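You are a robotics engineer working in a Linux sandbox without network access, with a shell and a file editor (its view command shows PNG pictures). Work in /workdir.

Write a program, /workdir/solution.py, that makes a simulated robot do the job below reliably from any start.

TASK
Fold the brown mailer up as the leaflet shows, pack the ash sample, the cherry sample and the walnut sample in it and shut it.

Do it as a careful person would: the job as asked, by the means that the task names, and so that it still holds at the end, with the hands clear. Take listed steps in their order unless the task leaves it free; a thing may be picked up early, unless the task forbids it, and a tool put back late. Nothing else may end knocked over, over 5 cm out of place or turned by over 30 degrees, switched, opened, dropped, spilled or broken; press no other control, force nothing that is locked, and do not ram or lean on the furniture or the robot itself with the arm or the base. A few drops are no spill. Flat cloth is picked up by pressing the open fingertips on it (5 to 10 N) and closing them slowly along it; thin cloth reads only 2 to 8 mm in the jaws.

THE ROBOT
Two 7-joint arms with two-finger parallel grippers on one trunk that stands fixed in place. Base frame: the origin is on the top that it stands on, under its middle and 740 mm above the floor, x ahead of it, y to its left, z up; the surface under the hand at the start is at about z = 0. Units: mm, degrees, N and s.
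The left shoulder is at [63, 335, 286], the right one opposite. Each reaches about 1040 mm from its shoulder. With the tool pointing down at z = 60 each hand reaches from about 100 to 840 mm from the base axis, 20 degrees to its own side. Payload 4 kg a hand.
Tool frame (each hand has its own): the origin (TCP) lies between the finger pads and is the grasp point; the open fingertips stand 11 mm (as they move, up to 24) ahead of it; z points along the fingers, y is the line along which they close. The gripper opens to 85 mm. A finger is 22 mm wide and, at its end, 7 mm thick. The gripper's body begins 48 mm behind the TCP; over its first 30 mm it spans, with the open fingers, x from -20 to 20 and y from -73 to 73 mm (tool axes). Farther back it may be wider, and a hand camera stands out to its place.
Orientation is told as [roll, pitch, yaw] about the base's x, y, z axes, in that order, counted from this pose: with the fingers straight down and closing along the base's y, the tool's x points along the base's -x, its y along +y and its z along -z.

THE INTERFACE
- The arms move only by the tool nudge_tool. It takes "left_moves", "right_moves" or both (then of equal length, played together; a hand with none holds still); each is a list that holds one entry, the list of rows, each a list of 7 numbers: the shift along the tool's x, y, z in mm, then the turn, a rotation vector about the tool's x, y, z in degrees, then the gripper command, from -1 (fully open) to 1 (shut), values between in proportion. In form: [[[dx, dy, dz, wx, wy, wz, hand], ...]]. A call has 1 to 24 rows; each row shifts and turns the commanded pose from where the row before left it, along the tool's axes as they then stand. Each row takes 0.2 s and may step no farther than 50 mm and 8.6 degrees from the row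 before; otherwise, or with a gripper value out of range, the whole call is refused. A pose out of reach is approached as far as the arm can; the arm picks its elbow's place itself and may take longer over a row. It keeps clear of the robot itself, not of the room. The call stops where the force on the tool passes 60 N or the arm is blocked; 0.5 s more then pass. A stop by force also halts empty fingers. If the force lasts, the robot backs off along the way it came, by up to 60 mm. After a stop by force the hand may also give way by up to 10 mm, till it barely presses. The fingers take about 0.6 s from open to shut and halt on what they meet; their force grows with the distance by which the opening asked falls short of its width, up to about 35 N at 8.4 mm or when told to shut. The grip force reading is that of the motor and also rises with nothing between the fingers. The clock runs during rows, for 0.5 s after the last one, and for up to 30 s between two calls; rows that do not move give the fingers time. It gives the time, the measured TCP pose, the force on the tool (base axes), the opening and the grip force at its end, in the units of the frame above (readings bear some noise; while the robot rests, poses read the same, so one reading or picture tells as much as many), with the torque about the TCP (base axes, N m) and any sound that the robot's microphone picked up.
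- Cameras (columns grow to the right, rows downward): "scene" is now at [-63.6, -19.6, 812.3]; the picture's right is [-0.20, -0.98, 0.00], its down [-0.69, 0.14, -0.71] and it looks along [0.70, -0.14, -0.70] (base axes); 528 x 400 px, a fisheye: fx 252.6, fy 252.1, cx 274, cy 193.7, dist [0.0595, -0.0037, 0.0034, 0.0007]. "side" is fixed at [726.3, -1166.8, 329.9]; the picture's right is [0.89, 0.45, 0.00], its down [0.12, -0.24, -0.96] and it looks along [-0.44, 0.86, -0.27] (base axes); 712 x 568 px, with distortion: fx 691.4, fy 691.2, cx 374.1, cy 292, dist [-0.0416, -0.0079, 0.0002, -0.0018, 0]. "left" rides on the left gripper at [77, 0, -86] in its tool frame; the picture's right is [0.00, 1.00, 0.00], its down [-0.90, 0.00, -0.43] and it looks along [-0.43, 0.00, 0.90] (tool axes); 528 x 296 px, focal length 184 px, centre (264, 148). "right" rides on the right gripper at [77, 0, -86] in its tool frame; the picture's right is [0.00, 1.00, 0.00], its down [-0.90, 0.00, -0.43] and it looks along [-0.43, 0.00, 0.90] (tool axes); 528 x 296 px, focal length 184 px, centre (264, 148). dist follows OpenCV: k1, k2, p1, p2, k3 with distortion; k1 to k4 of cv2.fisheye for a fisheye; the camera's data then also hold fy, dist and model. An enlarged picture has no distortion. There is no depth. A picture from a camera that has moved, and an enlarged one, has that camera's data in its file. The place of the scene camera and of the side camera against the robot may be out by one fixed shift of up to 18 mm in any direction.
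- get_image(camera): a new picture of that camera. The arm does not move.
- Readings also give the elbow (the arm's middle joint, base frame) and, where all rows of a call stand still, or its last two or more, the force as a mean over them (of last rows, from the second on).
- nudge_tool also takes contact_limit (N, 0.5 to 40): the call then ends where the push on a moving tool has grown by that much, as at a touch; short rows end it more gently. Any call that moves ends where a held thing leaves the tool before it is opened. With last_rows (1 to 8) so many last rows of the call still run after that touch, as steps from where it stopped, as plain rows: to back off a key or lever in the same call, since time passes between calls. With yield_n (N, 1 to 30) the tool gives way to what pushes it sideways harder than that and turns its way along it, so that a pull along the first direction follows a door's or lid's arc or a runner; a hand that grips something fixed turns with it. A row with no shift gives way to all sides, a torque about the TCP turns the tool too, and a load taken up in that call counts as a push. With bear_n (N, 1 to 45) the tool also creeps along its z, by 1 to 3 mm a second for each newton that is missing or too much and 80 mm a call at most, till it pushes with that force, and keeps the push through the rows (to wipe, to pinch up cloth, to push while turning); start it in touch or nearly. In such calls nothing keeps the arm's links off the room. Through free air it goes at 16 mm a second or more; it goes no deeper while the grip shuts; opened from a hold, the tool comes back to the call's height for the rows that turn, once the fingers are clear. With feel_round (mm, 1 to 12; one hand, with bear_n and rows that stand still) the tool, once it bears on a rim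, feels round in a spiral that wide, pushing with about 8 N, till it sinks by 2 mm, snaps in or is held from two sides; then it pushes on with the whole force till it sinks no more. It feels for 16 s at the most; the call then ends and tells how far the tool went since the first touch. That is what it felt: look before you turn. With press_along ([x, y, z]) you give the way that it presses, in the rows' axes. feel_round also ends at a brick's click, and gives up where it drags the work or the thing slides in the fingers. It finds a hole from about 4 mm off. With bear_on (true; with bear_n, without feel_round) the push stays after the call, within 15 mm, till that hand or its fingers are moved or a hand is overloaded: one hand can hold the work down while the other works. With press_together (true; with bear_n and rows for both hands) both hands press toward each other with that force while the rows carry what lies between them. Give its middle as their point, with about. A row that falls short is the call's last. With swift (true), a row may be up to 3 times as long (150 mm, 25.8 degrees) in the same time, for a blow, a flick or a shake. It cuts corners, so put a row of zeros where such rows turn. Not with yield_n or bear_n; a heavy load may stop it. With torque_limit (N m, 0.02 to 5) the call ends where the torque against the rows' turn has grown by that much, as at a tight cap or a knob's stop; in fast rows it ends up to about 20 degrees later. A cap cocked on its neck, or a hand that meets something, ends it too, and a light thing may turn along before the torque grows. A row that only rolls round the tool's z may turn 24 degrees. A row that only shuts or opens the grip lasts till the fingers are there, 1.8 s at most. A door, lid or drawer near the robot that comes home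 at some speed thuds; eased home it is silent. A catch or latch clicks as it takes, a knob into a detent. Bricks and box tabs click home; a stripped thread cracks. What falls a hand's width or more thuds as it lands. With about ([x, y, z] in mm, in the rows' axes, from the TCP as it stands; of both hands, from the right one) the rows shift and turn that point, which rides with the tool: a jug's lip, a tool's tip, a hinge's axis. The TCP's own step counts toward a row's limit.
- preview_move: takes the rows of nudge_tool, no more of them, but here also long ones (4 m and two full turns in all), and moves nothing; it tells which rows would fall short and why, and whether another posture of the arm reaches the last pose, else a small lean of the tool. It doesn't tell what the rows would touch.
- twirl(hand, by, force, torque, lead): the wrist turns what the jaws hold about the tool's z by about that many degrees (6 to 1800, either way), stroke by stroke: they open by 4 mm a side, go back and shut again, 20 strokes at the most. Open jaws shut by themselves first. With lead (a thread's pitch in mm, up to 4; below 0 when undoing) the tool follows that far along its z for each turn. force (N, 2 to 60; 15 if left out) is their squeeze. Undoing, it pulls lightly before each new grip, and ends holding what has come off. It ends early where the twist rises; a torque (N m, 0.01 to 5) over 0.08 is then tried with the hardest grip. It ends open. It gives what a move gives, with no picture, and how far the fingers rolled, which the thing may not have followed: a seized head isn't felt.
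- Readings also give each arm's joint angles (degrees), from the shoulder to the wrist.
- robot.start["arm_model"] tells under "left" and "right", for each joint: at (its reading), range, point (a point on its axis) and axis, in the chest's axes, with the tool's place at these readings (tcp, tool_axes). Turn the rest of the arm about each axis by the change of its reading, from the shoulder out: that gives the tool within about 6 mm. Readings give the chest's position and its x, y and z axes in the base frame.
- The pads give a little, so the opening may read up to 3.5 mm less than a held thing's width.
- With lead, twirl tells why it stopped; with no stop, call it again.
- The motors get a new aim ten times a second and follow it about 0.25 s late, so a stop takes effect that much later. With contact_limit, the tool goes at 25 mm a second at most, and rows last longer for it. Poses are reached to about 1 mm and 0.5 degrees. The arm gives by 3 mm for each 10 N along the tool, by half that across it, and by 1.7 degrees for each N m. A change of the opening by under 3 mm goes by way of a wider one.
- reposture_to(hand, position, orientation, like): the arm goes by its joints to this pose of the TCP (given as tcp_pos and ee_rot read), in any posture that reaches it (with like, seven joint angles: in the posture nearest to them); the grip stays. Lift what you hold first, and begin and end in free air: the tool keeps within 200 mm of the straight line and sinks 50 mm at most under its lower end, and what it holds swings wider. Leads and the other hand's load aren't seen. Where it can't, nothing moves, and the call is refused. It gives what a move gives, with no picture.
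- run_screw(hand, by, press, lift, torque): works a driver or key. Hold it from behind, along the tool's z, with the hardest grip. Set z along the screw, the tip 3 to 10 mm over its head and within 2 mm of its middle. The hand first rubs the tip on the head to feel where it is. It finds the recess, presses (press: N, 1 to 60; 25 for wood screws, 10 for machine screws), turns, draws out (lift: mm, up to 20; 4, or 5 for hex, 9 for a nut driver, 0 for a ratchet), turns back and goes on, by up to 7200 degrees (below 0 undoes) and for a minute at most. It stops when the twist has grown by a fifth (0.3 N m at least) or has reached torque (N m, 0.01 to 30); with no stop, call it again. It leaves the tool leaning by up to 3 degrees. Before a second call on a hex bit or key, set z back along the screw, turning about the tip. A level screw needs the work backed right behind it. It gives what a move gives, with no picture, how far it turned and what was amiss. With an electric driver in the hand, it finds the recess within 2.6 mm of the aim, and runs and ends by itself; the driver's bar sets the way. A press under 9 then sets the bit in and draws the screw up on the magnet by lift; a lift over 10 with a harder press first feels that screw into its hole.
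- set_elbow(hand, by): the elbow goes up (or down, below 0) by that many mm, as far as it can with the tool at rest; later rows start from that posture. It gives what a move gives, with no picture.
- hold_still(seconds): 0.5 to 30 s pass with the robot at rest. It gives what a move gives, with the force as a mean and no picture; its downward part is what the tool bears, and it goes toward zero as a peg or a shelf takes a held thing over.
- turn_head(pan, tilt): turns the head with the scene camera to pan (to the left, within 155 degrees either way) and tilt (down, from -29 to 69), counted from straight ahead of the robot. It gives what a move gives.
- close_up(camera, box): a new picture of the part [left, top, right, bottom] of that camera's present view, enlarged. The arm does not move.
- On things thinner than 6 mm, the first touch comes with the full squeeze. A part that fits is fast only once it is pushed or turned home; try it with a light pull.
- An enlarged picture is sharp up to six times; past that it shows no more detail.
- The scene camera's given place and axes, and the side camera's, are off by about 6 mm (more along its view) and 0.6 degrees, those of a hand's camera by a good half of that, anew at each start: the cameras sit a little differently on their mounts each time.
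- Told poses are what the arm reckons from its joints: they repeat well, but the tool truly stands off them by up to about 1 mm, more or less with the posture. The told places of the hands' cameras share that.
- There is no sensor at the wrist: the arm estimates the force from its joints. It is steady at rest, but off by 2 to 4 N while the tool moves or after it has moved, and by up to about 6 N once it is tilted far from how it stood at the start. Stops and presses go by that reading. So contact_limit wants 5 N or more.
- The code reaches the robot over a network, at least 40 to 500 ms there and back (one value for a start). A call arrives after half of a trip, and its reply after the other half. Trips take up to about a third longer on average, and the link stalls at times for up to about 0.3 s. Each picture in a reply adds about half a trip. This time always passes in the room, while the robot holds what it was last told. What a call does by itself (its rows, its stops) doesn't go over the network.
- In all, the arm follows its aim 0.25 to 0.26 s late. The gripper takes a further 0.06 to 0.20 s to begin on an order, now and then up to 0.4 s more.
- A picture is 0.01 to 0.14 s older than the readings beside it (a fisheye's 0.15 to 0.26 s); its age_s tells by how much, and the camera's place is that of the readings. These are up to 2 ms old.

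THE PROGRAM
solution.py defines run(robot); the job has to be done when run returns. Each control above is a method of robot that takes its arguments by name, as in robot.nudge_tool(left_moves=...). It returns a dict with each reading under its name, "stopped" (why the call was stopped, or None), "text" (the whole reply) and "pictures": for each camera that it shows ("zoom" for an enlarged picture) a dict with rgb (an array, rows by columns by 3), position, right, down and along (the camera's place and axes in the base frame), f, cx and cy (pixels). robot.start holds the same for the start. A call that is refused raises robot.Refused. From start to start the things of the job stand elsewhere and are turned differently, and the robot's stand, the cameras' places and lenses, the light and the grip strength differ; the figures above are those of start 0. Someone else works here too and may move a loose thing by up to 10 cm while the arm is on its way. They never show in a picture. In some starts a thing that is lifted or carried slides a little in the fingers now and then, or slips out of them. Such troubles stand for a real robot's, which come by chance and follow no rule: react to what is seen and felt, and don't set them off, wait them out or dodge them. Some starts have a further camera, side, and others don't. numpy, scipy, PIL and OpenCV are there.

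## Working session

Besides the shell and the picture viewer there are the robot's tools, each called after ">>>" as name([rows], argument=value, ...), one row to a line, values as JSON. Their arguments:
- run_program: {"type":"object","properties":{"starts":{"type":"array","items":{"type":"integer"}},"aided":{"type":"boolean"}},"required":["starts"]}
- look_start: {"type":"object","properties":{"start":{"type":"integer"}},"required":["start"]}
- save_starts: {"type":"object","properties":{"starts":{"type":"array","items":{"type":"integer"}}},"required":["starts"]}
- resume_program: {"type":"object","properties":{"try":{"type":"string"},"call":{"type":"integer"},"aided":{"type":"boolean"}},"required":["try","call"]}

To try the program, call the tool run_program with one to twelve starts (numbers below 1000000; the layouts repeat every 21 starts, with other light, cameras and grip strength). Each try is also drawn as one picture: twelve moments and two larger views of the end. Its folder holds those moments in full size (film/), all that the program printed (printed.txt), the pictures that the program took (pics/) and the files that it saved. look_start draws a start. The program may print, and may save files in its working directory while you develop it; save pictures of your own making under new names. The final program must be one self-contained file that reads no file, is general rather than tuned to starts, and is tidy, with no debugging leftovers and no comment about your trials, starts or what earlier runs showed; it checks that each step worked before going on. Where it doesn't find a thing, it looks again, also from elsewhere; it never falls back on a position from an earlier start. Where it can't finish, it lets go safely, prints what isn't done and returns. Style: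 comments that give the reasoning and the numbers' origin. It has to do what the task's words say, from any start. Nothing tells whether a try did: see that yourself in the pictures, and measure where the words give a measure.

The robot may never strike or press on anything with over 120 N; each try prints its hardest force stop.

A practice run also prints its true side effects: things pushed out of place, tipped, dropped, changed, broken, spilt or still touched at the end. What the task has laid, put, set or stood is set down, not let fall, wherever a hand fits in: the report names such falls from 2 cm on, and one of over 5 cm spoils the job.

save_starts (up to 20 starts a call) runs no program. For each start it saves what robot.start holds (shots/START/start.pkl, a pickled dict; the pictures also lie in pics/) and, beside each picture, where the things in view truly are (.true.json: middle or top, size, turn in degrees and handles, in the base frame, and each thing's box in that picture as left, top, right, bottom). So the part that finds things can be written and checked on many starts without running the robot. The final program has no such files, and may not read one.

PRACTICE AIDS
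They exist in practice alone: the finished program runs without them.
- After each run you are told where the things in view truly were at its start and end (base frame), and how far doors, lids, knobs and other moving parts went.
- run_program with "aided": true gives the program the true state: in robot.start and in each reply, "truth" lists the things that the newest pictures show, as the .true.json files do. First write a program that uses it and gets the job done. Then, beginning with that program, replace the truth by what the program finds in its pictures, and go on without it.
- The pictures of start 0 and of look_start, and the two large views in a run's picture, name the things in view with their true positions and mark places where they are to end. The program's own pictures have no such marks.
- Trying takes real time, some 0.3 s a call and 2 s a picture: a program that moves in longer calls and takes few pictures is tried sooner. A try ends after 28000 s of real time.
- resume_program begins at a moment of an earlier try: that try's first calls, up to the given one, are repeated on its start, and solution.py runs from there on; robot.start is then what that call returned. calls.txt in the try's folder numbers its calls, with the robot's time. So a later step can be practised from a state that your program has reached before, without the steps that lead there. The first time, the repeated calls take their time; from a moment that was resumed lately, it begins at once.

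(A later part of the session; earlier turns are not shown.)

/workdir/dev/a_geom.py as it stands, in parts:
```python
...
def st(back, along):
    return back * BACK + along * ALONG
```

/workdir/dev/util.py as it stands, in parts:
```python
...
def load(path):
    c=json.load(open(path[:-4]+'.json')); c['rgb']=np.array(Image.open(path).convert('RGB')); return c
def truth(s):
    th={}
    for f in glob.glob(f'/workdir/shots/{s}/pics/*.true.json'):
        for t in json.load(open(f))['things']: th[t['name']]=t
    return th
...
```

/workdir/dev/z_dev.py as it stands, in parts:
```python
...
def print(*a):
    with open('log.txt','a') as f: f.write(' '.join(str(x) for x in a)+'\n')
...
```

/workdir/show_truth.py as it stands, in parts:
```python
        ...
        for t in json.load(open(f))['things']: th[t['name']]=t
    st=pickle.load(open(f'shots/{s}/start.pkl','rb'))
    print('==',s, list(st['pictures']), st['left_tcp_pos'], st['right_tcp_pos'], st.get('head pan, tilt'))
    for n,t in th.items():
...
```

View /workdir/pics/sheet.png

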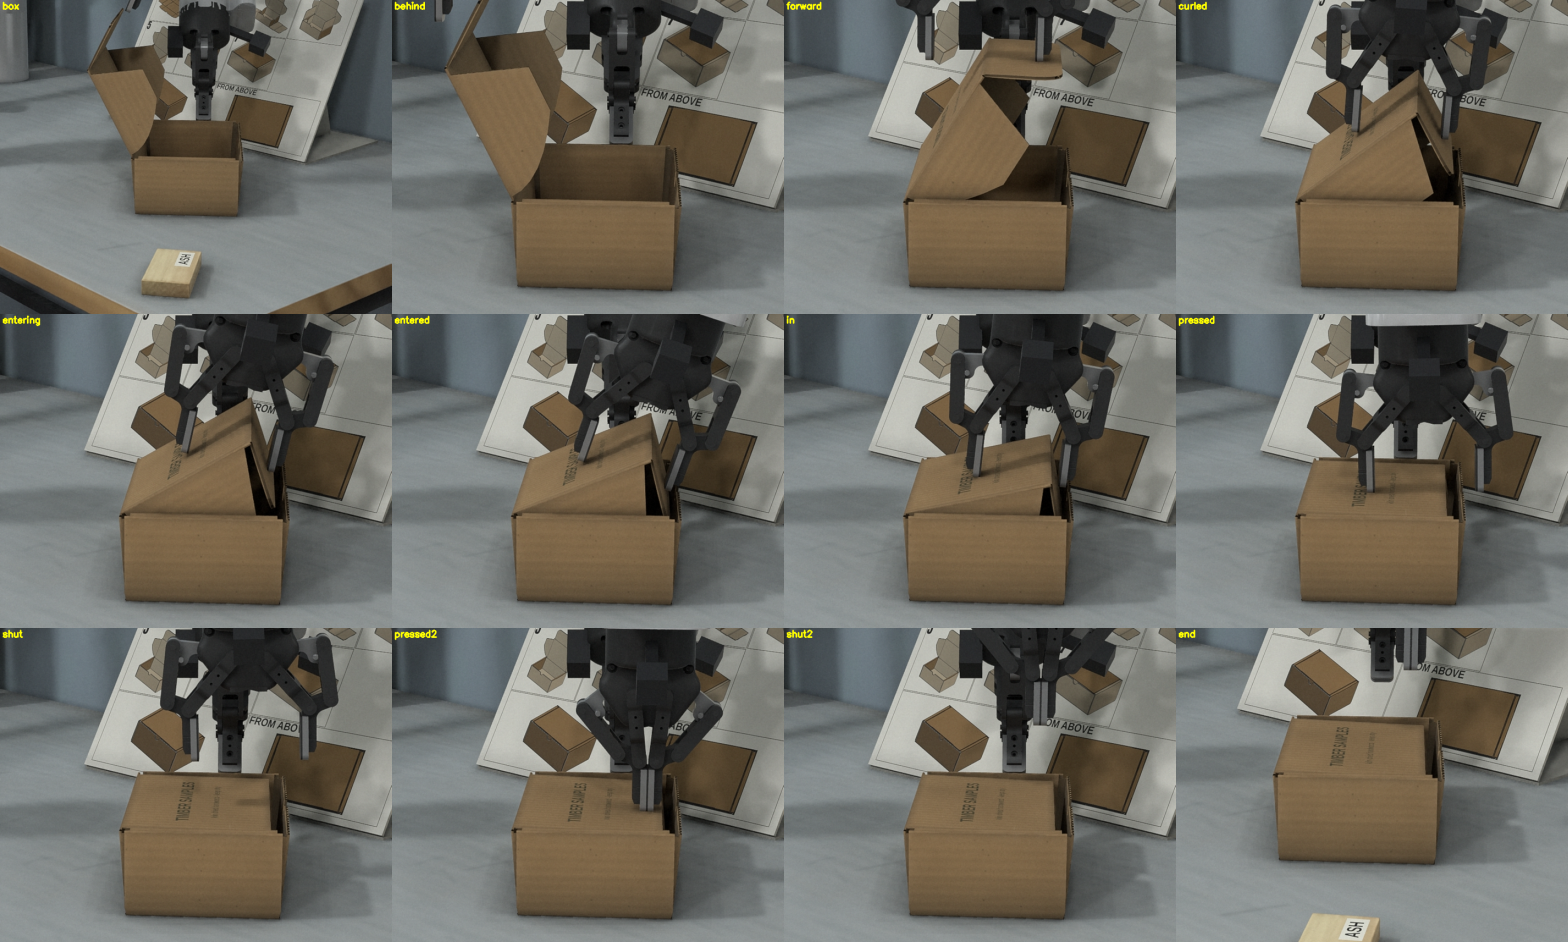

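```bash
cd /workdir && cat dev/c_blank.py dev/d_steer.py dev/g_fold.py dev/e8.py dev/e18.py dev/e21.py
```

```text
# ---------------------------------------------------------------- the mailer

# The mailer's own frame: u along its base, v toward the lid, origin under the base's middle.
# All measures were taken from enlarged pictures of the blank. The card is 3 thick.
HALF_OUTLINE = vec((0, -129.5), (101, -129.5), (133, -125), (157, -112), (157, -62), (173, -62), (179, -59),
                   (245, -55), (245, 55), (179, 59), (173, 62), (157, 62), (157, 112), (133, 125), (101, 127.5),
                   (101, 134), (110, 137), (125, 149), (140, 167), (152, 185), (152, 223), (93, 244.5),
                   (89, 251), (89, 295), (84, 306), (72, 311.5))
OUTLINE = np.vstack([HALF_OUTLINE, HALF_OUTLINE[:0:-1] * [-1, 1]])

# Where it is folded: both hands reach all of it, and the lid's wings clear the right arm's foot.
STATION = Frame(st(30, 440), 150)
MAST = vec(-5, 0, 0)


def densely(outline, gap):
    ends = zip(outline, np.roll(outline, -1, 0))
    return np.vstack([np.linspace(a, b, int(np.linalg.norm(b - a) / gap) + 1, endpoint=False) for a, b in ends])


def off_segment(P, A, B):
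    """Distance of the points P from the segments A-B."""
    k = np.clip(((P - A) * (B - A)).sum(-1) / ((B - A) ** 2).sum(-1), 0, 1)
    return np.linalg.norm(P - A - k[..., None] * (B - A), axis=-1)


# ---------------------------------------------------------------- steering the flat blank

# A fingertip grips the card no better than the table does, so the blank cannot be dragged by
# pressing on it. Two fingertips in opposite notches of its outline hold it captive without any
# force. Each notch: its corner, and the headings in which its two edges face.
NOTCHES = {"front": ((157, -62), (0, -90)), "back": ((157, 62), (0, 90)),
           "wing": ((98.5, 127.7), (85, -51)), "tuck": ((91, 245), (0, 70))}
OPPOSITE = [("back", "front"), ("tuck", "front"), ("wing", "front"), ("wing", "wing"), ("tuck", "wing")]
CAGES = sorted({pair[::order] for a, b in OPPOSITE for side in (1, -1) for order in (1, -1)
                for pair in [((a, side), (b, -side))]})
PIVOT = vec(0, 53, 0)    # middle of the smallest circle round the blank


def notch(name, side, out=0, tip_heading=None):
    """Where the middle of the shut tips (22 by 13) stands in a notch, or `out` mm before that."""
    corner, faces = NOTCHES[name]
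    normals = np.array([toward(a)[:2] * [side, 1] for a in faces])
    if tip_heading is None:
        clear = [12, 12]
    else:
        clear = 1 + 11 * abs(normals @ toward(tip_heading)[:2]) + 6.5 * abs(normals @ toward(tip_heading + 90)[:2])
    return vec(*(np.multiply(corner, [side, 1]) + np.linalg.solve(normals, clear) + out * unit(normals.sum(0))), 0)


def needed_lean(hand, P):
    """Degrees by which the wrist must lean toward its shoulder (below 0: away) to put the tips at P."""
    d = np.linalg.norm((P - SHOULDER[hand])[..., :2], axis=-1)
    return np.degrees(np.arcsin(np.clip((d - np.clip(d, 275, 705)) / (WRIST_TO_TCP + TIP), -1, 1)))


def tips_at(P, R):
    """The pose that puts the middle of the shut fingertips over P and their lowest corner at its height."""
    lowest = min((R @ vec(x, y, TIP))[2] for x in (-10, 10) for y in (-6, 6))
    return P - vec(*(R[:2, 2] * TIP), lowest), R, 0


def reaching(hand, P, camera_side):
    """Shut fingertips at P, as upright as the arm's reach allows."""
    return tips_at(P, tool(camera_side, unit((SHOULDER[hand] - P) * [1, 1, 0]), needed_lean(hand, P)))


class Route:
    """Cost to the station from every pose on a grid (back, along, yaw), for every cage."""
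    STEP, SWING, NEW_CAGE = 15., 7.5, 12.

    def __init__(self, leaflet_foot):
        goal = STATION.out(PIVOT)
        self.axes = [goal @ BACK + self.STEP * np.arange(-13, 4), goal @ ALONG + self.STEP * np.arange(-9, 12),
                     STATION.yaw + np.arange(0, 360, self.SWING)]
        back, along, yaw = np.meshgrid(*self.axes, indexing="ij")
        pivots = back[..., None] * BACK + along[..., None] * ALONG
        c, s = cos(yaw)[..., None], sin(yaw)[..., None]

        def placed(point):
            u, v = point[0] - PIVOT[0], point[1] - PIVOT[1]
            return pivots + c * vec(u, v, 0) + s * vec(-v, u, 0)

        def gap(P, Q):
            return np.linalg.norm((P - Q)[..., :2], axis=-1)

        # Tight poses and leaning hands are dear but not barred, so that any start can be left.
        room = np.min([np.minimum(leaflet_foot - placed(p) @ BACK, gap(placed(p), MAST) - 60)
                       for p in densely(OUTLINE, 40)], axis=0)
        foot = {h: SHOULDER[h] * [1, 1, 0] for h in HANDS}
        tolls = []
        for cage in CAGES:
            L, R = (placed(notch(*n, out=10)) for n in cage)
            lean = np.maximum(needed_lean("left", L), -needed_lean("right", R))
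            free = ((lean < 16) & (gap(R, foot["right"]) < 700) & (gap(L, MAST) > 170)
                    & (np.maximum(L @ BACK, R @ BACK) < leaflet_foot - 55)
                    # 165: a hand with its camera beside the other arm's links
                    & (off_segment(L, foot["right"], R) > 165) & (off_segment(R, foot["left"], L) > 200)
                    & (off_segment(foot["right"], foot["left"], L) > 165))
            tolls.append(np.where(free, 1 + lean / 6 + np.where(room > 15, 0, 25 - room), np.inf))
        self.toll = np.array(tolls, np.float32)
        self.moves = [m for m in np.ndindex(3, 3, 3) if m != (1, 1, 1)]
        self.cost, before = np.full(self.toll.shape, np.inf, np.float32), None
        self.cost[:, 13, 9, 0] = np.where(np.isfinite(self.toll[:, 13, 9, 0]), 0, np.inf)
        while not np.array_equal(self.cost, before):
            before = self.cost
            cost = np.minimum(before, self.onward().min(0))
            self.cost = np.where(np.isfinite(self.toll), np.minimum(cost, cost.min(0) + self.NEW_CAGE), np.inf)

    def onward(self):
        """The cost by way of each neighbouring pose."""
        wide = np.pad(self.cost, [(0, 0), (1, 1), (1, 1), (0, 0)], constant_values=np.inf)
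        wide, n = np.pad(wide, [(0, 0)] * 3 + [(1, 1)], "wrap"), self.cost.shape
        return np.array([wide[:, i:i + n[1], j:j + n[2], k:k + n[3]] + math.hypot(i - 1, j - 1, k - 1) * self.toll
                         for i, j, k in self.moves])

    def frame(self, cell):
        back, along, yaw = (axis[i] for axis, i in zip(self.axes, cell))
        return Frame(st(back, along) - turn(UP, yaw) @ PIVOT, yaw)

    def strokes(self, blank):
        """[(cage, poses)] that take the blank to the station."""
        P = blank.out(PIVOT)
        back, along, yaw = np.meshgrid(*self.axes, indexing="ij")
        off = np.sqrt(((back - P @ BACK) ** 2 + (along - P @ ALONG) ** 2) / self.STEP ** 2
                      + (wrap(yaw - blank.yaw) / self.SWING) ** 2)
        entry = np.where(off < 1.5, self.cost.min(0) + 3 * off, np.inf)    # by way of a grid pose close by
        if not np.isfinite(entry.min()):
            raise Trouble("the mailer lies where the hands cannot steer it")
        cell = np.unravel_index(entry.argmin(), entry.shape)
        onward, strokes = self.onward(), []
        while not strokes or self.cost[(slice(None), *cell)].min() > 0:
            cage, poses = self.cost[(slice(None), *cell)].argmin(), [self.frame(cell)]
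            while 0 < self.cost[(cage, *cell)] > onward[(slice(None), cage, *cell)].min() - 1e-3:
                i, j, k = self.moves[onward[(slice(None), cage, *cell)].argmin()]
                cell = (cell[0] + i - 1, cell[1] + j - 1, (cell[2] + k - 1) % len(self.axes[2]))
                poses.append(self.frame(cell))
            strokes.append((CAGES[cage], poses if strokes else [blank] + poses))
        return strokes


CAMERA_SIDE = -30    # heading of both hand cameras while steering: away from shoulders and leaflet


def stroke(rig, cage, poses):
    """Closes the cage round the blank, takes it through the poses and opens the cage again."""
    def ways(steps):
        return {h: [reaching(h, blank.out(notch(*n, out, CAMERA_SIDE - blank.yaw)) + z * UP, toward(CAMERA_SIDE))
                    for blank, out, z in steps] for h, n in zip(HANDS, cage)}

    # The tips' corners are rounded, so they must graze the table to meet the card squarely.
    rig.move(ways([(poses[0], 22, 70), (poses[0], 22, 8)]))
    rig.move(ways([(poses[0], 22, -.2), (poses[0], 0, -.2)]), step=8)
    rig.move(ways([(blank, 0, -.2) for blank in poses[1:]]), step=22)
    rig.move(ways([(poses[-1], 8, 1), (poses[-1], 8, 70)]))


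# ---------------------------------------------------------------- folding: walls, ears and sides

def scoop(rig, hand, crease, camera_side, start, radii, last, lean):
    """Raises a whole chain of panels with the open pad, from under its pried-up end."""
    def at(a, r, lean_now=None):
        return pad_at(crease.point + r * crease.way(a), crease.flat, camera_side,
                      lean - a / 4 if lean_now is None else lean_now, 50)

    def low(r, z):
        return pad_at(crease.point * [1, 1, 0] + r * crease.flat + z * UP, crease.flat, camera_side, lean, 50)

    rig.move({hand: [low(start + 15, 45), low(start + 10, 8)]})
    rig.move({hand: [low(radii[0], 8)] + [at(a, np.interp(a, (10, last), radii)) for a in np.linspace(10, last, 12)]},
             step=20, rest=5)
    return at


def front_wall(rig, B):
    U, V, hand = B.U, B.V, "left"
    lk = lambda t: rig.look(t, at=(0, 0, 60), half=200) #dev
    rig.expect(['front']) #dev
    hold_down(rig, "right", B(-75, 50, 3), tool(-U, V, 20), 70)
    rig.to(hand, B(120, -140, 100))
    at, top = pry(rig, hand, Crease(B(-70, -61.5, 1.5), -V), 68, -U, 80)
    rig.move({hand: [at(25, top), at(75, top + 10)]})
    crease, R = Crease(B(55, -61.5, 1.5), -V), tool(-U, -V, 15)
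    rig.move({hand: [(B(55, -150, 105), R, 0), crease.push(20, 82, R)]})
    sweep(rig, hand, crease, 52, 25, 146, R)
    lk('front') #dev
    rig.move({hand: [crease.push(a, 56, R) for a in range(135, 65, -13)] + [(B(55, -110, 130), R)]})
    lift_off(rig, "right", 100)
    lk('free') #dev


def back_wall(rig, B):
    U, V, hand = B.U, B.V, "right"
    lk = lambda t: rig.look(t, at=(0, 90, 100), half=260) #dev
    rig.expect(['back','lid','tuck',('wing',1),('wing',-1)],angles={'front':90,('front ear',1):-22,('front ear',-1):-22}) #dev
    rig.to(hand, B(-70, 290, 110))
    hold_down(rig, "left", B(-50, -20, 3), tool(-V, -V, 9), 110)
    at, top = pry(rig, hand, Crease(B(-55, 250.4, 1.5), V), 61, -U, 70, squeeze=7)
    rig.move({hand: [at(30, top), at(80, top)]})
    crease = Crease(B(-60, 61.5, 1.5), V)
    at = scoop(rig, hand, crease, -U, 250, (212, 200), 85, 45)

    def R(a):
        return tool(-U, V, 55 - max(a - 30, 0) / 12)

    rig.move({hand: [at(70, 215), at(55, 245), at(42, 285, 45), crease.push(22, 285, R(0)), crease.push(12, 200, R(0))]})
    rig.move({hand: [crease.push(18, 110, R(0)), crease.push(32, 62, R(0))]}, step=25)
    crease = Crease(B(-70, 61.5, 1.5), V)
    sweep(rig, hand, crease, 52, 42, 151, R)
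    lk('back') #dev
    rig.move({hand: [crease.push(a, 55, R(a)) for a in range(135, 55, -13)] + [crease.push(15, 170, R(0))]})
    rig.expect(angles={'back':84,'lid':-39,'tuck':26,('back ear',1):-31,('back ear',-1):-31}) #dev
    lk('free') #dev


def ear(rig, hand, B, side, end):
    out, inward = side * B.U, -end * B.V
    lk = lambda t: rig.look(t, at=(side * 110, 0, 60), half=190) #dev
    name = ("back ear" if end > 0 else "front ear", side); rig.expect([name]) #dev
    crease = Crease(B(side * 100, end * 62.3, 32), out, inward)

    def R(a):
        slant = np.interp(a, (50, 150), (5, 38 if end > 0 else 17))
        way = out * cos(slant) + inward * sin(slant)
        roll = 0 if end > 0 else np.interp(a, (20, 110), (0, 90))
        return tool(turn(UP, -side * roll) @ way, way, np.interp(a, (100, 150), (44, 36)))

    def fork(a, r):
        across = R(0)[:, 1] * np.sign(R(0)[:, 1] @ inward)
        return crease.point + r * crease.way(a) + (max(a, 0) / 7 - 15) * UP + 23 * across - ahead(50) * R(0)[:, 2], R(0), 50

    def outside(pose, far, up=0):
        return (pose[0] + far * out + up * UP, *pose[1:])

    rig.move({hand: [outside(fork(-47, 56), 75, 30), outside(fork(-47, 56), 40), fork(-47, 56)]})
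    rig.move({hand: [fork(a, 46) for a in range(-30, 61, 15)]}, rest=5)
    rig.move({hand: [fork(35, 48), outside(fork(20, 48), 50), outside(crease.push(0, 48, R(0)), 45), crease.push(0, 48, R(0))]})
    lk('behind') #dev
    at = sweep(rig, hand, crease, 44, 10, 154, R, sink=14)
    lk('ear') #dev
    rig.move({hand: [at(a) for a in range(140, 70, -13)] + [outside(at(75), 85, 20)]})
    rig.expect(angles={name: 90}) #dev
    lk('free') #dev


def on_side(raised, curled, reach):
    """(inward, up) of the point on the inner wall's outer face that lies `reach` from its crease,
    while the outer wall is `raised` and the two creases of the top are `curled` in all."""
    parts = ((69.2, raised), (7.2, raised + curled / 2), (reach, raised + curled), (1.5, raised + curled - 90))
    return vec(0, 1.5) + sum(length * vec(-cos(a), sin(a)) for length, a in parts)


def side_wall(rig, hand, B, side):
    out, camera_side = side * B.U, -B.V
    lk = lambda t: rig.look(t, at=(side * 110, 0, 60), half=170) #dev
    rig.expect([(n,side) for n in('outer','top','inner')]) #dev
    at, top = pry(rig, hand, Crease(B(side * 175.8, 0, 1.5), out), 69, camera_side, 72, squeeze=8)
    rig.move({hand: [at(32, top), at(90, top)]})
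    lk('pried') #dev

    def outer(point, lean, opening=50):
        return pad_at(B(side * (103 - point[0]), 0, point[1]), out, camera_side, lean, opening)

    def inner(point, lean, opening=50):
        return outer(point - opening * vec(cos(lean), sin(lean)), lean, opening)

    rig.move({hand: [outer((-165, 45), 30), outer((-150, 14), 34)]})
    curl = [outer(on_side(raised, 40 + .73 * raised, 31), 36 - raised / 4) for raised in np.linspace(10, 76, 9)]
    rig.move({hand: [outer((-112, 14), 36)] + curl}, step=20, rest=10)
    lk('scooped') #dev
    rig.move({hand: curl[:2:-1] + [outer((-85, 80), 20), outer((-85, 135), 20), inner((-115, 145), 25), inner((-100, 84), 38)]})
    lk('outside') #dev
    rig.move({hand: [inner(on_side(raised, raised + 10, 31), 42) for raised in range(25, 76, 10)]}, step=15)
    lk('up') #dev
    for way in ([(82, 92, 49), (90, 100, 46)], [(90, 115, 44), (90, 130, 43), (90, 145, 41)]):
        poses = []
        for raised, curled, height in way:
            low = vec(-1.5 - height * cos(raised), height)
            across = on_side(raised, curled, 31) - low
            poses.append(outer(low, heading(across), np.linalg.norm(across)))
        rig.move({hand: poses}, step=10, swing=5)
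        lk(f'roll{curled}'); rig.say('roll', [hand]) #dev
    rig.move({hand: [outer((-1.5, 36), 0, 22), outer((-3.6, 31), 0, 16)]}, step=5)
    rig.expect(angles={(n,side):90 for n in('outer','top','inner')}) #dev


def lock_side(rig, hand, B, side):
    out, other, heard = side * B.U, HANDS[hand == "left"], rig.heard
    def lk(t): rig.say(t+' g%.0f'%rig.now[hand+'_gripper_force']); rig.look(t,at=(side*90,0,60),half=150) #dev
    rig.expect([(n,side) for n in('outer','top','inner','front ear','back ear')]) #dev
    if rig.opening[hand] > 12: #dev
        R = tool(-B.V, B.V, 15)
        rig.move({hand: [(B(side * 99.4, 26, 26) - ahead(16) * R[:, 2], R, 16)]}, step=6, swing=4)
        rig.to(hand, rig.aim[hand][0], opening=10, rest=3)
        lift_off(rig, other, 95)
    lk('pinch') #dev
    R = tool(-B.V, -B.V, 31 - 5 * side)
    p = tips_at(B(side * 97, -45, 76) + out * ((rig.pose(hand)[0] - B.c) @ out - 99.4), R)[0]
    rig.move({other: [(p + 25 * UP - 20 * B.V - 130 * out, R), (p + 16 * UP - 20 * B.V, R), (p + 8 * UP, R)]})
    rig.to(other, p - UP, step=4)
    for force, opening in ((20, 10), (32, 10), (38, 10), (38, 0), (38, 9), (42, 0), (42, 9), (44, 4), (44, 10)):
        if opening != rig.opening[hand]:
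            rig.to(hand, rig.aim[hand][0], opening=opening, rest=5)
        if rig.heard == heard:
            back = -1.6 * np.clip((rig.pose(other)[0] - p) @ out + (force < 35), -3, 3) * R.T @ out
            rig.call("nudge_tool", **{other + "_moves": [[[*(back / 4).tolist(), 0, 0, 0, 1]] * 4 + [[0] * 6 + [1]] * 3]},
                     bear_n=force, bear_on=True, press_along=(R.T @ -UP).tolist())
        lk('press%d' % force) #dev
        if rig.heard > heard:
            break
    lift_off(rig, other, 70, unit(UP - B.V / 2))
    if rig.heard == heard:
        raise Trouble("the tabs of a side wall did not click home")


def slide(rig, hand, B, goal):
    """Slides the box to the goal by what the hand has hold of."""
    p, R = rig.aim[hand]
    frames = [Frame(B.c + k * (goal.c - B.c), B.yaw + k * wrap(goal.yaw - B.yaw)) for k in np.linspace(0, 1, 7)[1:]]
    rig.move({hand: [(F.out(B.local(p)) + UP, F.M @ B.M.T @ R) for F in frames]}, step=16, swing=4)
def tostation(b):
    b.move({h:[(b.aim[h][0]*[1,1,0]+340*UP,b.aim[h][1],0)] for h in HANDS})
    for h,p in (('right',st(0,600)),('left',st(100,280))):
        b.posture(h,p+320*UP,tool(toward(CAMERA_SIDE)))
    route=Route(225)
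    for i in range(6):
        B=b.truebox()
        if np.linalg.norm(B.c-STATION.c)<12 and abs(wrap(B.yaw-STATION.yaw))<4: break
        cage,poses=route.strokes(B)[0]
        stroke(b,cage,poses); b.B=poses[-1]; b.say(str(cage),q=True); b.look('stroke')
def main(b):
    B=b.truebox(STATION)
    b.move({'right':[(b.aim['right'][0]+30*UP,tool(-B.U),0),(B(-75,120,110),tool(-B.U))]})
    front_wall(b,B); B=b.truebox(); back_wall(b,B); B=b.truebox()
    lift_off(b,'left',25); hold_down(b,'left',B(65,-5,3),tool(-B.V,-B.V,8),22)
    b.to('right',B(-260,200,80)); b.look('moved'); b.say('EARS')
    ear(b,'right',B,-1,1); ear(b,'right',B,-1,-1); b.say('SIDE')
    side_wall(b,'right',b.truebox(),-1)
    b.grip('right',30); b.by('right',80*UP); b.look('free')
import os
S2=eval(os.environ.get('S2','(22,557,119)'))
STATION2=Frame(st(*S2[:2]),S2[2])
SW=float(os.environ.get('SW',0))
def main(b):
    mock=type(b.robot).__name__=='Mock'
    if mock:
        B=b.truebox(STATION); b.posture('left',tips_at(B(65,-5,3),tool(-B.V,-B.V,8))[0],tool(-B.V,-B.V,8),20); b.grip('left',0); b.posture('right',B(-99.4,0,54),tool(-B.V)); b.grip('right',10)
        b.expect(angles={'front':82,('front ear',1):-22,'back':82,'lid':-39,'tuck':26,('back ear',1):-31,**{(n,-1):90 for n in('outer','top','inner','front ear','back ear')}},skip=[(n,-1) for n in('outer','top','inner','front ear','back ear')])
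    B=b.truebox(STATION); b.grip('right',16)
    lock_side(b,'right',B,-1); b.grip('right',0); B=b.truebox(B)
    b.move({'left':[(B(-30,-110,170),b.aim['left'][1]),(B(150,-110,200),tool(-B.V))]})
    b.expect(list(PANELS)); slide(b,'right',B,STATION2); B=b.truebox(STATION2)
    b.grip('right',34); b.by('right',-85*b.aim['right'][1][:,2]); b.look('let go'); B=b.truebox()
    b.expect()
    b.to('right',B(-70,0,135),tool(-B.U)); hold_down(b,'right',B(-55,0,3),tool(-B.U),95)
    b.posture('left',B(230,40,130),tool(B.U,B.U,40),SW); b.say('EARS',q=True)
    ear(b,'left',B,1,1); b.say('q',q=True); ear(b,'left',B,1,-1); b.say('SIDE',q=True); B=b.truebox()
    b.to('left',B(240,-10,110),tool(-B.V,B.U,6))
    side_wall(b,'left',B,1); b.say('LOCK',q=True); lock_side(b,'left',b.truebox(),1); b.say('q',q=True)
    b.to('right',B(-150,-40,170),tool(-B.V))
    b.grip('left',34); b.by('left',-85*b.aim['left'][1][:,2]); b.look('free')
```

```bash
cd /workdir; cat dry.py; cat dev/util.py; cat dev/pre.py
```

```text
"""kinematic dry run of solution.py: python3 dry.py start [station]"""
import os; os.environ["DRY"]="1"
import sys,os,pickle,copy,runpy,tempfile,numpy as np
from scipy.spatial.transform import Rotation as Rot
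sys.path.insert(0,'/workdir/dev'); from util import truth
G=runpy.run_path('/workdir/solution.py')
import coll; coll.load(G); C=os.environ.get('C')
class Refused(Exception): pass
class Mock:
    Refused=Refused
    def __init__(s,n,station):
        s.start=pickle.load(open(f'/workdir/shots/{n}/start.pkl','rb')); s.tr=truth(n)
        if station: s.tr['brown mailer'].update(centre=list(G['STATION'].c),yaw=G['STATION'].yaw)
        s.start['truth']=list(s.tr.values()); s.r={k:v for k,v in s.start.items() if k not in('pictures','truth')}
        s.r.update(stopped=None,text='')
        s.P={h:[np.array(s.r[h+'_tcp_pos'],float),G['FINGERS_DOWN'].copy()] for h in('left','right')}; s.bad=set(); s.n=0; s.flip={}; s.q={}
    def setbox(s,F): s.tr['brown mailer'].update(centre=list(F.c),yaw=F.yaw)
    ang={}; skip=(); near={}
    def expect(s,skip,a):
        s.skip=skip; s.ang.update(a.pop('angles',{})); s.ang.update(a)
    worst={}; k=0
    def collide(s,hands):
        if os.environ.get('R'):
            s.k+=1
            if s.k%3 or s.n<int(os.environ['R']): return
            poses={h:(*s.P[h],s.r[h+'_gripper_width']) for h in s.P}; o=coll.robot_clear(poses)
            for h in hands:
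                P=np.vstack(list(coll.world(*poses[h]).values())); P=P[P[:,2]<270]
                if len(P): o[h,'leaflet']=((222+.58*P[:,2]-P@G['BACK'])*.87).min()
                if h in s.q: o[h,'joint']=G['spare'](s.q[h])+20; o[h,'wall']=380-coll.fk(h,s.q[h])[2][1]@G['BACK']-30
            for k,v in o.items():
                if v<s.worst.get(k,(40,))[0]: s.worst[k]=(v,s.n+1)
        if not C or not int(C.split('-')[0])<=s.n+1<=int(C.split('-')[1]): return
        t=s.tr['brown mailer']; F=G['Frame'](t['centre'],t['yaw']); poses={h:(*s.P[h],s.r[h+'_gripper_width']) for h in s.P}
        o={k:v for k,v in coll.robot_clear(poses).items() if v<25}
        for h in hands: o.update({(h[0],*k):v for k,v in coll.clear(*poses[h],F,s.ang,s.skip,7).items() if not(k[0] in('tip','finger') and k[1] in('base',))})
        for k,v in o.items(): s.near[k]=min(v,s.near.get(k,99))
    def reply(s,**k):
        if s.near:
            import traceback; fr=[f for f in traceback.extract_stack() if f.filename.endswith('solution.py') and f.name not in('call','move','to','by','run','grip')]
            print('#%d'%(s.n+1),'/'.join(f.name for f in fr[1:]),'; '.join(' '.join(str(x).replace("'",'') for x in k)+' %.0f'%v for k,v in s.near.items())); s.near={}
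        s.n+=1
        if os.environ.get('Q') and int(os.environ['Q'].split('-')[0])<=s.n<=int(os.environ['Q'].split('-')[1]):
            for h in s.q:
                E=coll.fk(h,s.q[h])[2][1]; a=G['arm_points'](h,*s.P[h])
                print('#%d'%s.n,h[0],s.q[h].round().astype(int),'sw',a and min(range(-120,121,2),key=lambda a:np.linalg.norm(G['arm_points'](h,*s.P[h],a)[1]-E)),end='   ')
            print()
        for h,(p,R) in s.P.items():
            s.r[h+'_tcp_pos']=list(p); s.r[h+'_ee_rot']=list(Rot.from_matrix(R@G['FINGERS_DOWN']).as_euler('xyz',degrees=True))
            if h in s.q: s.r[h+'_joint angles']=list(s.q[h]); s.r[h+'_elbow']=list(coll.fk(h,s.q[h])[2][1])
        return dict(s.r,**k)
    def chk(s,h,like=None):
        p,R=s.P[h]
        if like is not None: s.q[h]=np.array(like,float)
        if h not in s.q: s.q[h]=np.array(s.start[h+'_joint angles'],float)
        q,err=coll.ik(h,s.q[h],p,R); s.q[h]=q; m=G['spare'](q); coll.Q[h]=q
        E=coll.fk(h,q)[2][1]; e=E@G['BACK']; s.emax=max(getattr(s,'emax',0),e)
        if (m<2 or err>1 or e>335) and (s.n,h) not in s.bad and not os.environ.get('R'): s.bad.add((s.n,h)); print('DRY call',s.n+1,h,'margin',round(m),'err',round(err),'elbow s',round(e),p.round(),q.round(),'wrist dist',round(np.linalg.norm(p-309.5*R[:,2]-G['SHOULDER'][h])))
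    def nudge_tool(s,left_moves=None,right_moves=None,contact_limit=None,**k):
        stop=None
        ms={h:m[0] for h,m in(('left',left_moves),('right',right_moves)) if m}; n=len(next(iter(ms.values()))); assert 1<=n<=24
        for i in range(n):
            for h,m in ms.items():
                r=np.array(m[i]); assert np.linalg.norm(r[:3])<=50.01 and (np.linalg.norm(r[3:6])<=8.61 or abs(r[5])<=24 and np.linalg.norm(r[:5])<1e-6) and abs(r[6])<=1,r
                p,R=s.P[h]; s.r[h+'_gripper_width']=(1-r[6])*42.5
                for f in((.33,.67,1) if C and np.linalg.norm(r[:3])>12 else (1,)):
                    s.P[h]=[p+f*R@r[:3],R@Rot.from_rotvec(f*np.radians(r[3:6])).as_matrix()]; s.collide([h])
                s.chk(h)
        s.r['clock']+=.2*n+.7
        return s.reply(stopped=stop,text='click' if k.get('bear_n',0)>35 else '')
    def reposture_to(s,hand,position,orientation,like=None):
        s.P[hand]=[np.array(position),Rot.from_euler('xyz',orientation,degrees=True).as_matrix()@G['FINGERS_DOWN']]; s.chk(hand,like); s.r['clock']+=5; return s.reply()
    def get_image(s,camera): return s.reply(pictures={camera:copy.deepcopy(s.start['pictures'][camera])},truth=list(s.tr.values()))
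    def close_up(s,camera,box): return s.reply(pictures={'zoom':copy.deepcopy(s.start['pictures'][camera])},truth=list(s.tr.values()))
    def hold_still(s,seconds): return s.reply()
    def set_elbow(s,hand,by):
        p,R=s.P[hand]; E=coll.fk(hand,s.q[hand])[2][1]; sw=min(range(-120,121,2),key=lambda a:np.linalg.norm(G['arm_points'](hand,p,R,a)[1]-E)); z=E[2]+by
        while abs(sw)>1 and by>0 and G['arm_points'](hand,p,R,sw)[1][2]<z:
            sw-=2*np.sign(sw); q=min((G['joints'](hand,p,R,sw,f) for f in(0,1)),key=lambda q:abs(q-s.q[hand]).max())
            if G['spare'](q)<0 or abs(q-s.q[hand]).max()>60: break
            s.q[hand]=q
        return s.reply()
    def turn_head(s,pan,tilt): return s.reply()
os.chdir(tempfile.mkdtemp()); m=Mock(int(sys.argv[1]),len(sys.argv)>2); G['run'](m)
if os.path.exists('log.txt'):
    t=open('log.txt').read(); print(t if os.environ.get('V') else t[t.index('Traceback'):] if 'Traceback' in t else t[-600:] if 'File "' in t else 'ok')
print('calls',m.n,'clock',round(m.r['clock']),'elbow s max',round(getattr(m,'emax',0)))
if m.worst: print('WORST (joint+20, wall-30)','; '.join('%s %.0f #%d'%(' '.join(k),*v) for k,v in m.worst.items()))
import numpy as np, cv2, json, glob, pickle
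from PIL import Image
def project(cam,P):
    P=np.asarray(P,float)
    d=P-np.array(cam['position'])
    x=d@np.array(cam['right']); y=d@np.array(cam['down']); z=d@np.array(cam['along'])
    ok=z>5
    zz=np.where(ok,z,1)
    a,b=x/zz,y/zz
    m=cam.get('model')
    if m=='fisheye':
        r=np.hypot(x,y)+1e-9; th=np.arctan2(r,z); k=cam['dist']
        td=th*(1+k[0]*th**2+k[1]*th**4+k[2]*th**6+k[3]*th**8)
        a,b=x/r*td,y/r*td; ok=th<1.4
    elif m=='radial':
        k1,k2,p1,p2,k3=cam['dist']; r2=a*a+b*b
        ok&=r2<1.2
        s=1+k1*r2+k2*r2**2+k3*r2**3
        a,b=a*s+2*p1*a*b+p2*(r2+2*a*a), b*s+p1*(r2+2*b*b)+2*p2*a*b
    u=cam['cx']+cam['f']*a; v=cam['cy']+cam.get('fy',cam['f'])*b
    return np.where(ok,u,-1e4),np.where(ok,v,-1e4)
def topview(cam,x0=-250,x1=900,y0=-950,y1=450,res=2.0,z=0):
    # picture: up = +x, left = +y
    xs=np.arange(x1,x0,-res); ys=np.arange(y1,y0,-res)
    X,Y=np.meshgrid(xs,ys,indexing='ij')
    u,v=project(cam,np.stack([X,Y,np.full_like(X,z)],-1))
    return cv2.remap(cam['rgb'],(u-.5).astype(np.float32),(v-.5).astype(np.float32),cv2.INTER_LINEAR)
def load(path):
    c=json.load(open(path[:-4]+'.json')); c['rgb']=np.array(Image.open(path).convert('RGB')); return c
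def truth(s):
    th={}
    for f in glob.glob(f'/workdir/shots/{s}/pics/*.true.json'):
        for t in json.load(open(f))['things']: th[t['name']]=t
    return th
def sheet(ims,cols,path,scale=1.0):
    ims=[cv2.resize(i,None,fx=scale,fy=scale,interpolation=cv2.INTER_AREA) if scale!=1 else i for i in ims]
    h=max(i.shape[0] for i in ims); w=max(i.shape[1] for i in ims)
    rows=(len(ims)+cols-1)//cols
    W=np.zeros((rows*h,cols*w,3),np.uint8)
    for k,i in enumerate(ims): W[k//cols*h:k//cols*h+i.shape[0],k%cols*w:k%cols*w+i.shape[1]]=i
    Image.fromarray(W).save(path)
import sys,runpy,itertools,time,numpy as np
sys.path.insert(0,'/workdir/dev'); import coll
G=runpy.run_path('/workdir/solution.py'); coll.load(G); globals().update({k:v for k,v in G.items() if k[0]!='_' and k!='print'})
def margin(hand,p,R): return max(spare(joints(hand,p,R,0,f)) for f in(0,1))
```

```bash
cd /workdir
ls runs/047_start17 runs/047_start17/pics | head -50; cat runs/047_start17/pics/*zoom.json | head -c 700; echo; df -h /workdir | tail -1; du -sh runs; python3 - <<'E'
import sys; sys.path.insert(0,'dev')
from util import *
for s in range(20):
    t=truth(s); st=pickle.load(open(f'shots/{s}/start.pkl','rb'))
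    f=lambda c:(round((c[0]+c[1])/2**.5),round((c[0]-c[1])/2**.5))
    S=[t[n+' sample'] for n in('ash','cherry','walnut') if n+' sample' in t]
    d=min(np.linalg.norm(np.subtract(a['centre'],b['centre'])) for a in S for b in S if a is not b)
    print(s,'M',f(t['brown mailer']['centre']),t['brown mailer']['yaw'],'L',f(t['leaflet']['centre']),t['leaflet']['yaw'],[(*f(a['centre']),round(a['yaw'])) for a in S],round(d),st['head pan, tilt'],np.round(st['pictures']['scene']['position']),[n for n in t if not n.startswith('brown') and 'sample' not in n and n!='leaflet'])
E
```

```text
runs/047_start17:
calls.txt
film
film.png
log.txt
pics
printed.txt
s01_box.pkl
s01_box.png
s02_behind.pkl
s02_behind.png
s03_forward.pkl
s03_forward.png
s04_curled.pkl
s04_curled.png
s05_entering.pkl
s05_entering.png
s06_entered.pkl
s06_entered.png
s07_in.pkl
s07_in.png
s08_pressed.pkl
s08_pressed.png
s09_shut.pkl
s09_shut.png
s10_pressed2.pkl
s10_pressed2.png
s11_shut2.pkl
s11_shut2.png
s12_end.pkl
s12_end.png
solution.py

runs/047_start17/pics:
371_side.json
371_side.png
372_zoom.json
372_zoom.png
374_zoom.json
374_zoom.png
376_zoom.json
376_zoom.png
378_zoom.json
378_zoom.png
380_zoom.json
380_zoom.png
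382_zoom.json
382_zoom.png
384_zoom.json
384_zoom.png
{"position": [489.4, -1694.2, 408.6], "right": [0.9965, 0.084, 0.0], "down": [0.0189, -0.2241, -0.9744], "along": [-0.0818, 0.9709, -0.2249], "f": 1804.9, "cx": 250.2, "cy": 213.6, "age_s": 0.089}{"position": [489.4, -1694.2, 408.6], "right": [0.9965, 0.084, 0.0], "down": [0.0189, -0.2241, -0.9744], "along": [-0.0818, 0.9709, -0.2249], "f": 2737.4, "cx": 234.7, "cy": 254.6, "age_s": 0.077}{"position": [489.4, -1694.2, 408.6], "right": [0.9965, 0.084, 0.0], "down": [0.0189, -0.2241, -0.9744], "along": [-0.0818, 0.9709, -0.2249], "f": 2737.4, "cx": 234.7, "cy": 254.6, "age_s": 0.047}{"position": [489.4, -1694.2, 408.6], "right": [0.9965, 0.084, 0.0], "down": [0.0189, -0.2241, -0.9744], "along"
/dev/vda        252G  4.0G   78G   5% /
754M	runs
0 M (-117, 455) -21.0 L (319, 472) -45.0 [(131, 812, 148), (-176, 769, 150), (-49, 846, -171)] 148 [-11.5, 44.8] [-64. -20. 812.] []
1 M (-125, 538) -57.0 L (338, 485) -43.0 [(-207, 885, 53), (-70, 791, -65), (156, 795, -139)] 166 [-20.8, 36.4] [-60. -38. 827.] []
2 M (-8, 280) -111.0 L (341, 359) -44.0 [(-129, 663, 95), (-141, 528, 91), (83, 684, 22)] 135 [-13.3, 68.8] [-97. -15. 778.] []
3 M (-22, 469) 12.0 L (344, 432) -44.0 [(-144, 713, 107), (-45, 852, 70), (105, 776, 19)] 167 [-59.2, 56.0] [-117.  -72.  794.] []
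4 M (-23, 468) 89.0 L (328, 494) -43.0 [(-136, 833, -119), (86, 885, 4), (104, 699, 159)] 187 [-60.4, 68.8] [-128.  -56.  778.] []
5 M (-120, 473) -84.0 L (336, 486) -46.0 [(-158, 861, 179), (-133, 748, -47), (125, 810, 96)] 116 [-24.7, 68.8] [-101.  -27.  778.] []
6 M (-74, 482) -80.0 L (336, 497) -46.0 [(-194, 788, 10), (-54, 782, -83), (69, 829, 85)] 132 [-37.0, 37.4] [-76. -64. 826.] []
7 M (-139, 496) -17.0 L (328, 513) -49.0 [(-127, 801, -103), (8, 820, 127), (136, 832, -4)] 129 [-33.2, 68.3] [-105.  -36.  778.] []
8 M (-118, 494) -46.0 L (315, 499) -43.0 [(-197, 839, 140), (-52, 810, 72), (76, 747, 31)] 144 [-32.9, 68.8] [-106.  -35.  778.] []
9 M (-115, 451) -55.0 L (341, 451) -45.0 [(-51, 735, -66), (-72, 885, -133), (66, 765, 49)] 121 [-50.5, 60.0] [-110.  -61.  789.] []
10 M (-64, 501) 30.0 L (333, 486) -49.0 [(-165, 742, 80), (59, 793, 71), (-54, 743, 112)] 110 [-43.3, 66.4] [-110.  -47.  780.] []
11 M (-82, 474) -52.0 L (339, 549) -42.0 [(112, 854, -151), (104, 723, 93), (-171, 778, -97)] 131 [-32.0, 32.7] [-67. -58. 834.] []
12 M (-114, 490) -40.0 L (333, 424) -47.0 [(-156, 830, -18), (-29, 791, 66), (95, 690, 25)] 132 [-30.0, 59.9] [-92. -39. 789.] []
13 M (-193, 487) -43.0 L (325, 478) -42.0 [(158, 774, 161), (37, 676, 78), (-141, 813, -133)] 156 [-57.1, 54.7] [-113.  -72.  796.] []
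14 M (-103, 455) -53.0 L (320, 483) -49.0 [(-90, 776, 75), (-18, 678, -130), (-128, 900, -121)] 121 [-63.1, 40.1] [-113.  -92.  821.] []
15 M (-14, 443) 60.0 L (339, 356) -44.0 [(-149, 688, 131), (-9, 664, -87), (136, 748, 79)] 142 [-28.0, 43.4] [-72. -47. 815.] []
16 M (-80, 476) -73.0 L (334, 414) -41.0 [(-37, 754, -16), (111, 875, -124), (72, 767, 156)] 110 [-34.5, 57.5] [-92. -47. 792.] []
17 M (-59, 458) -170.0 L (320, 431) -41.0 [(-196, 837, 83), (-99, 832, 145), (97, 841, -173)] 97 [-29.3, 35.5] [-66. -52. 829.] []
18 M (-123, 464) -35.0 L (325, 482) -44.0 [(-204, 735, 126), (-18, 799, 98), (96, 782, 121)] 116 [-53.5, 44.6] [-101.  -79.  813.] []
19 M (-134, 482) -28.0 L (337, 528) -44.0 [(-171, 887, 8), (-123, 776, -149), (123, 703, -108)] 120 [-59.1, 32.3] [-104.  -94.  835.] []
```

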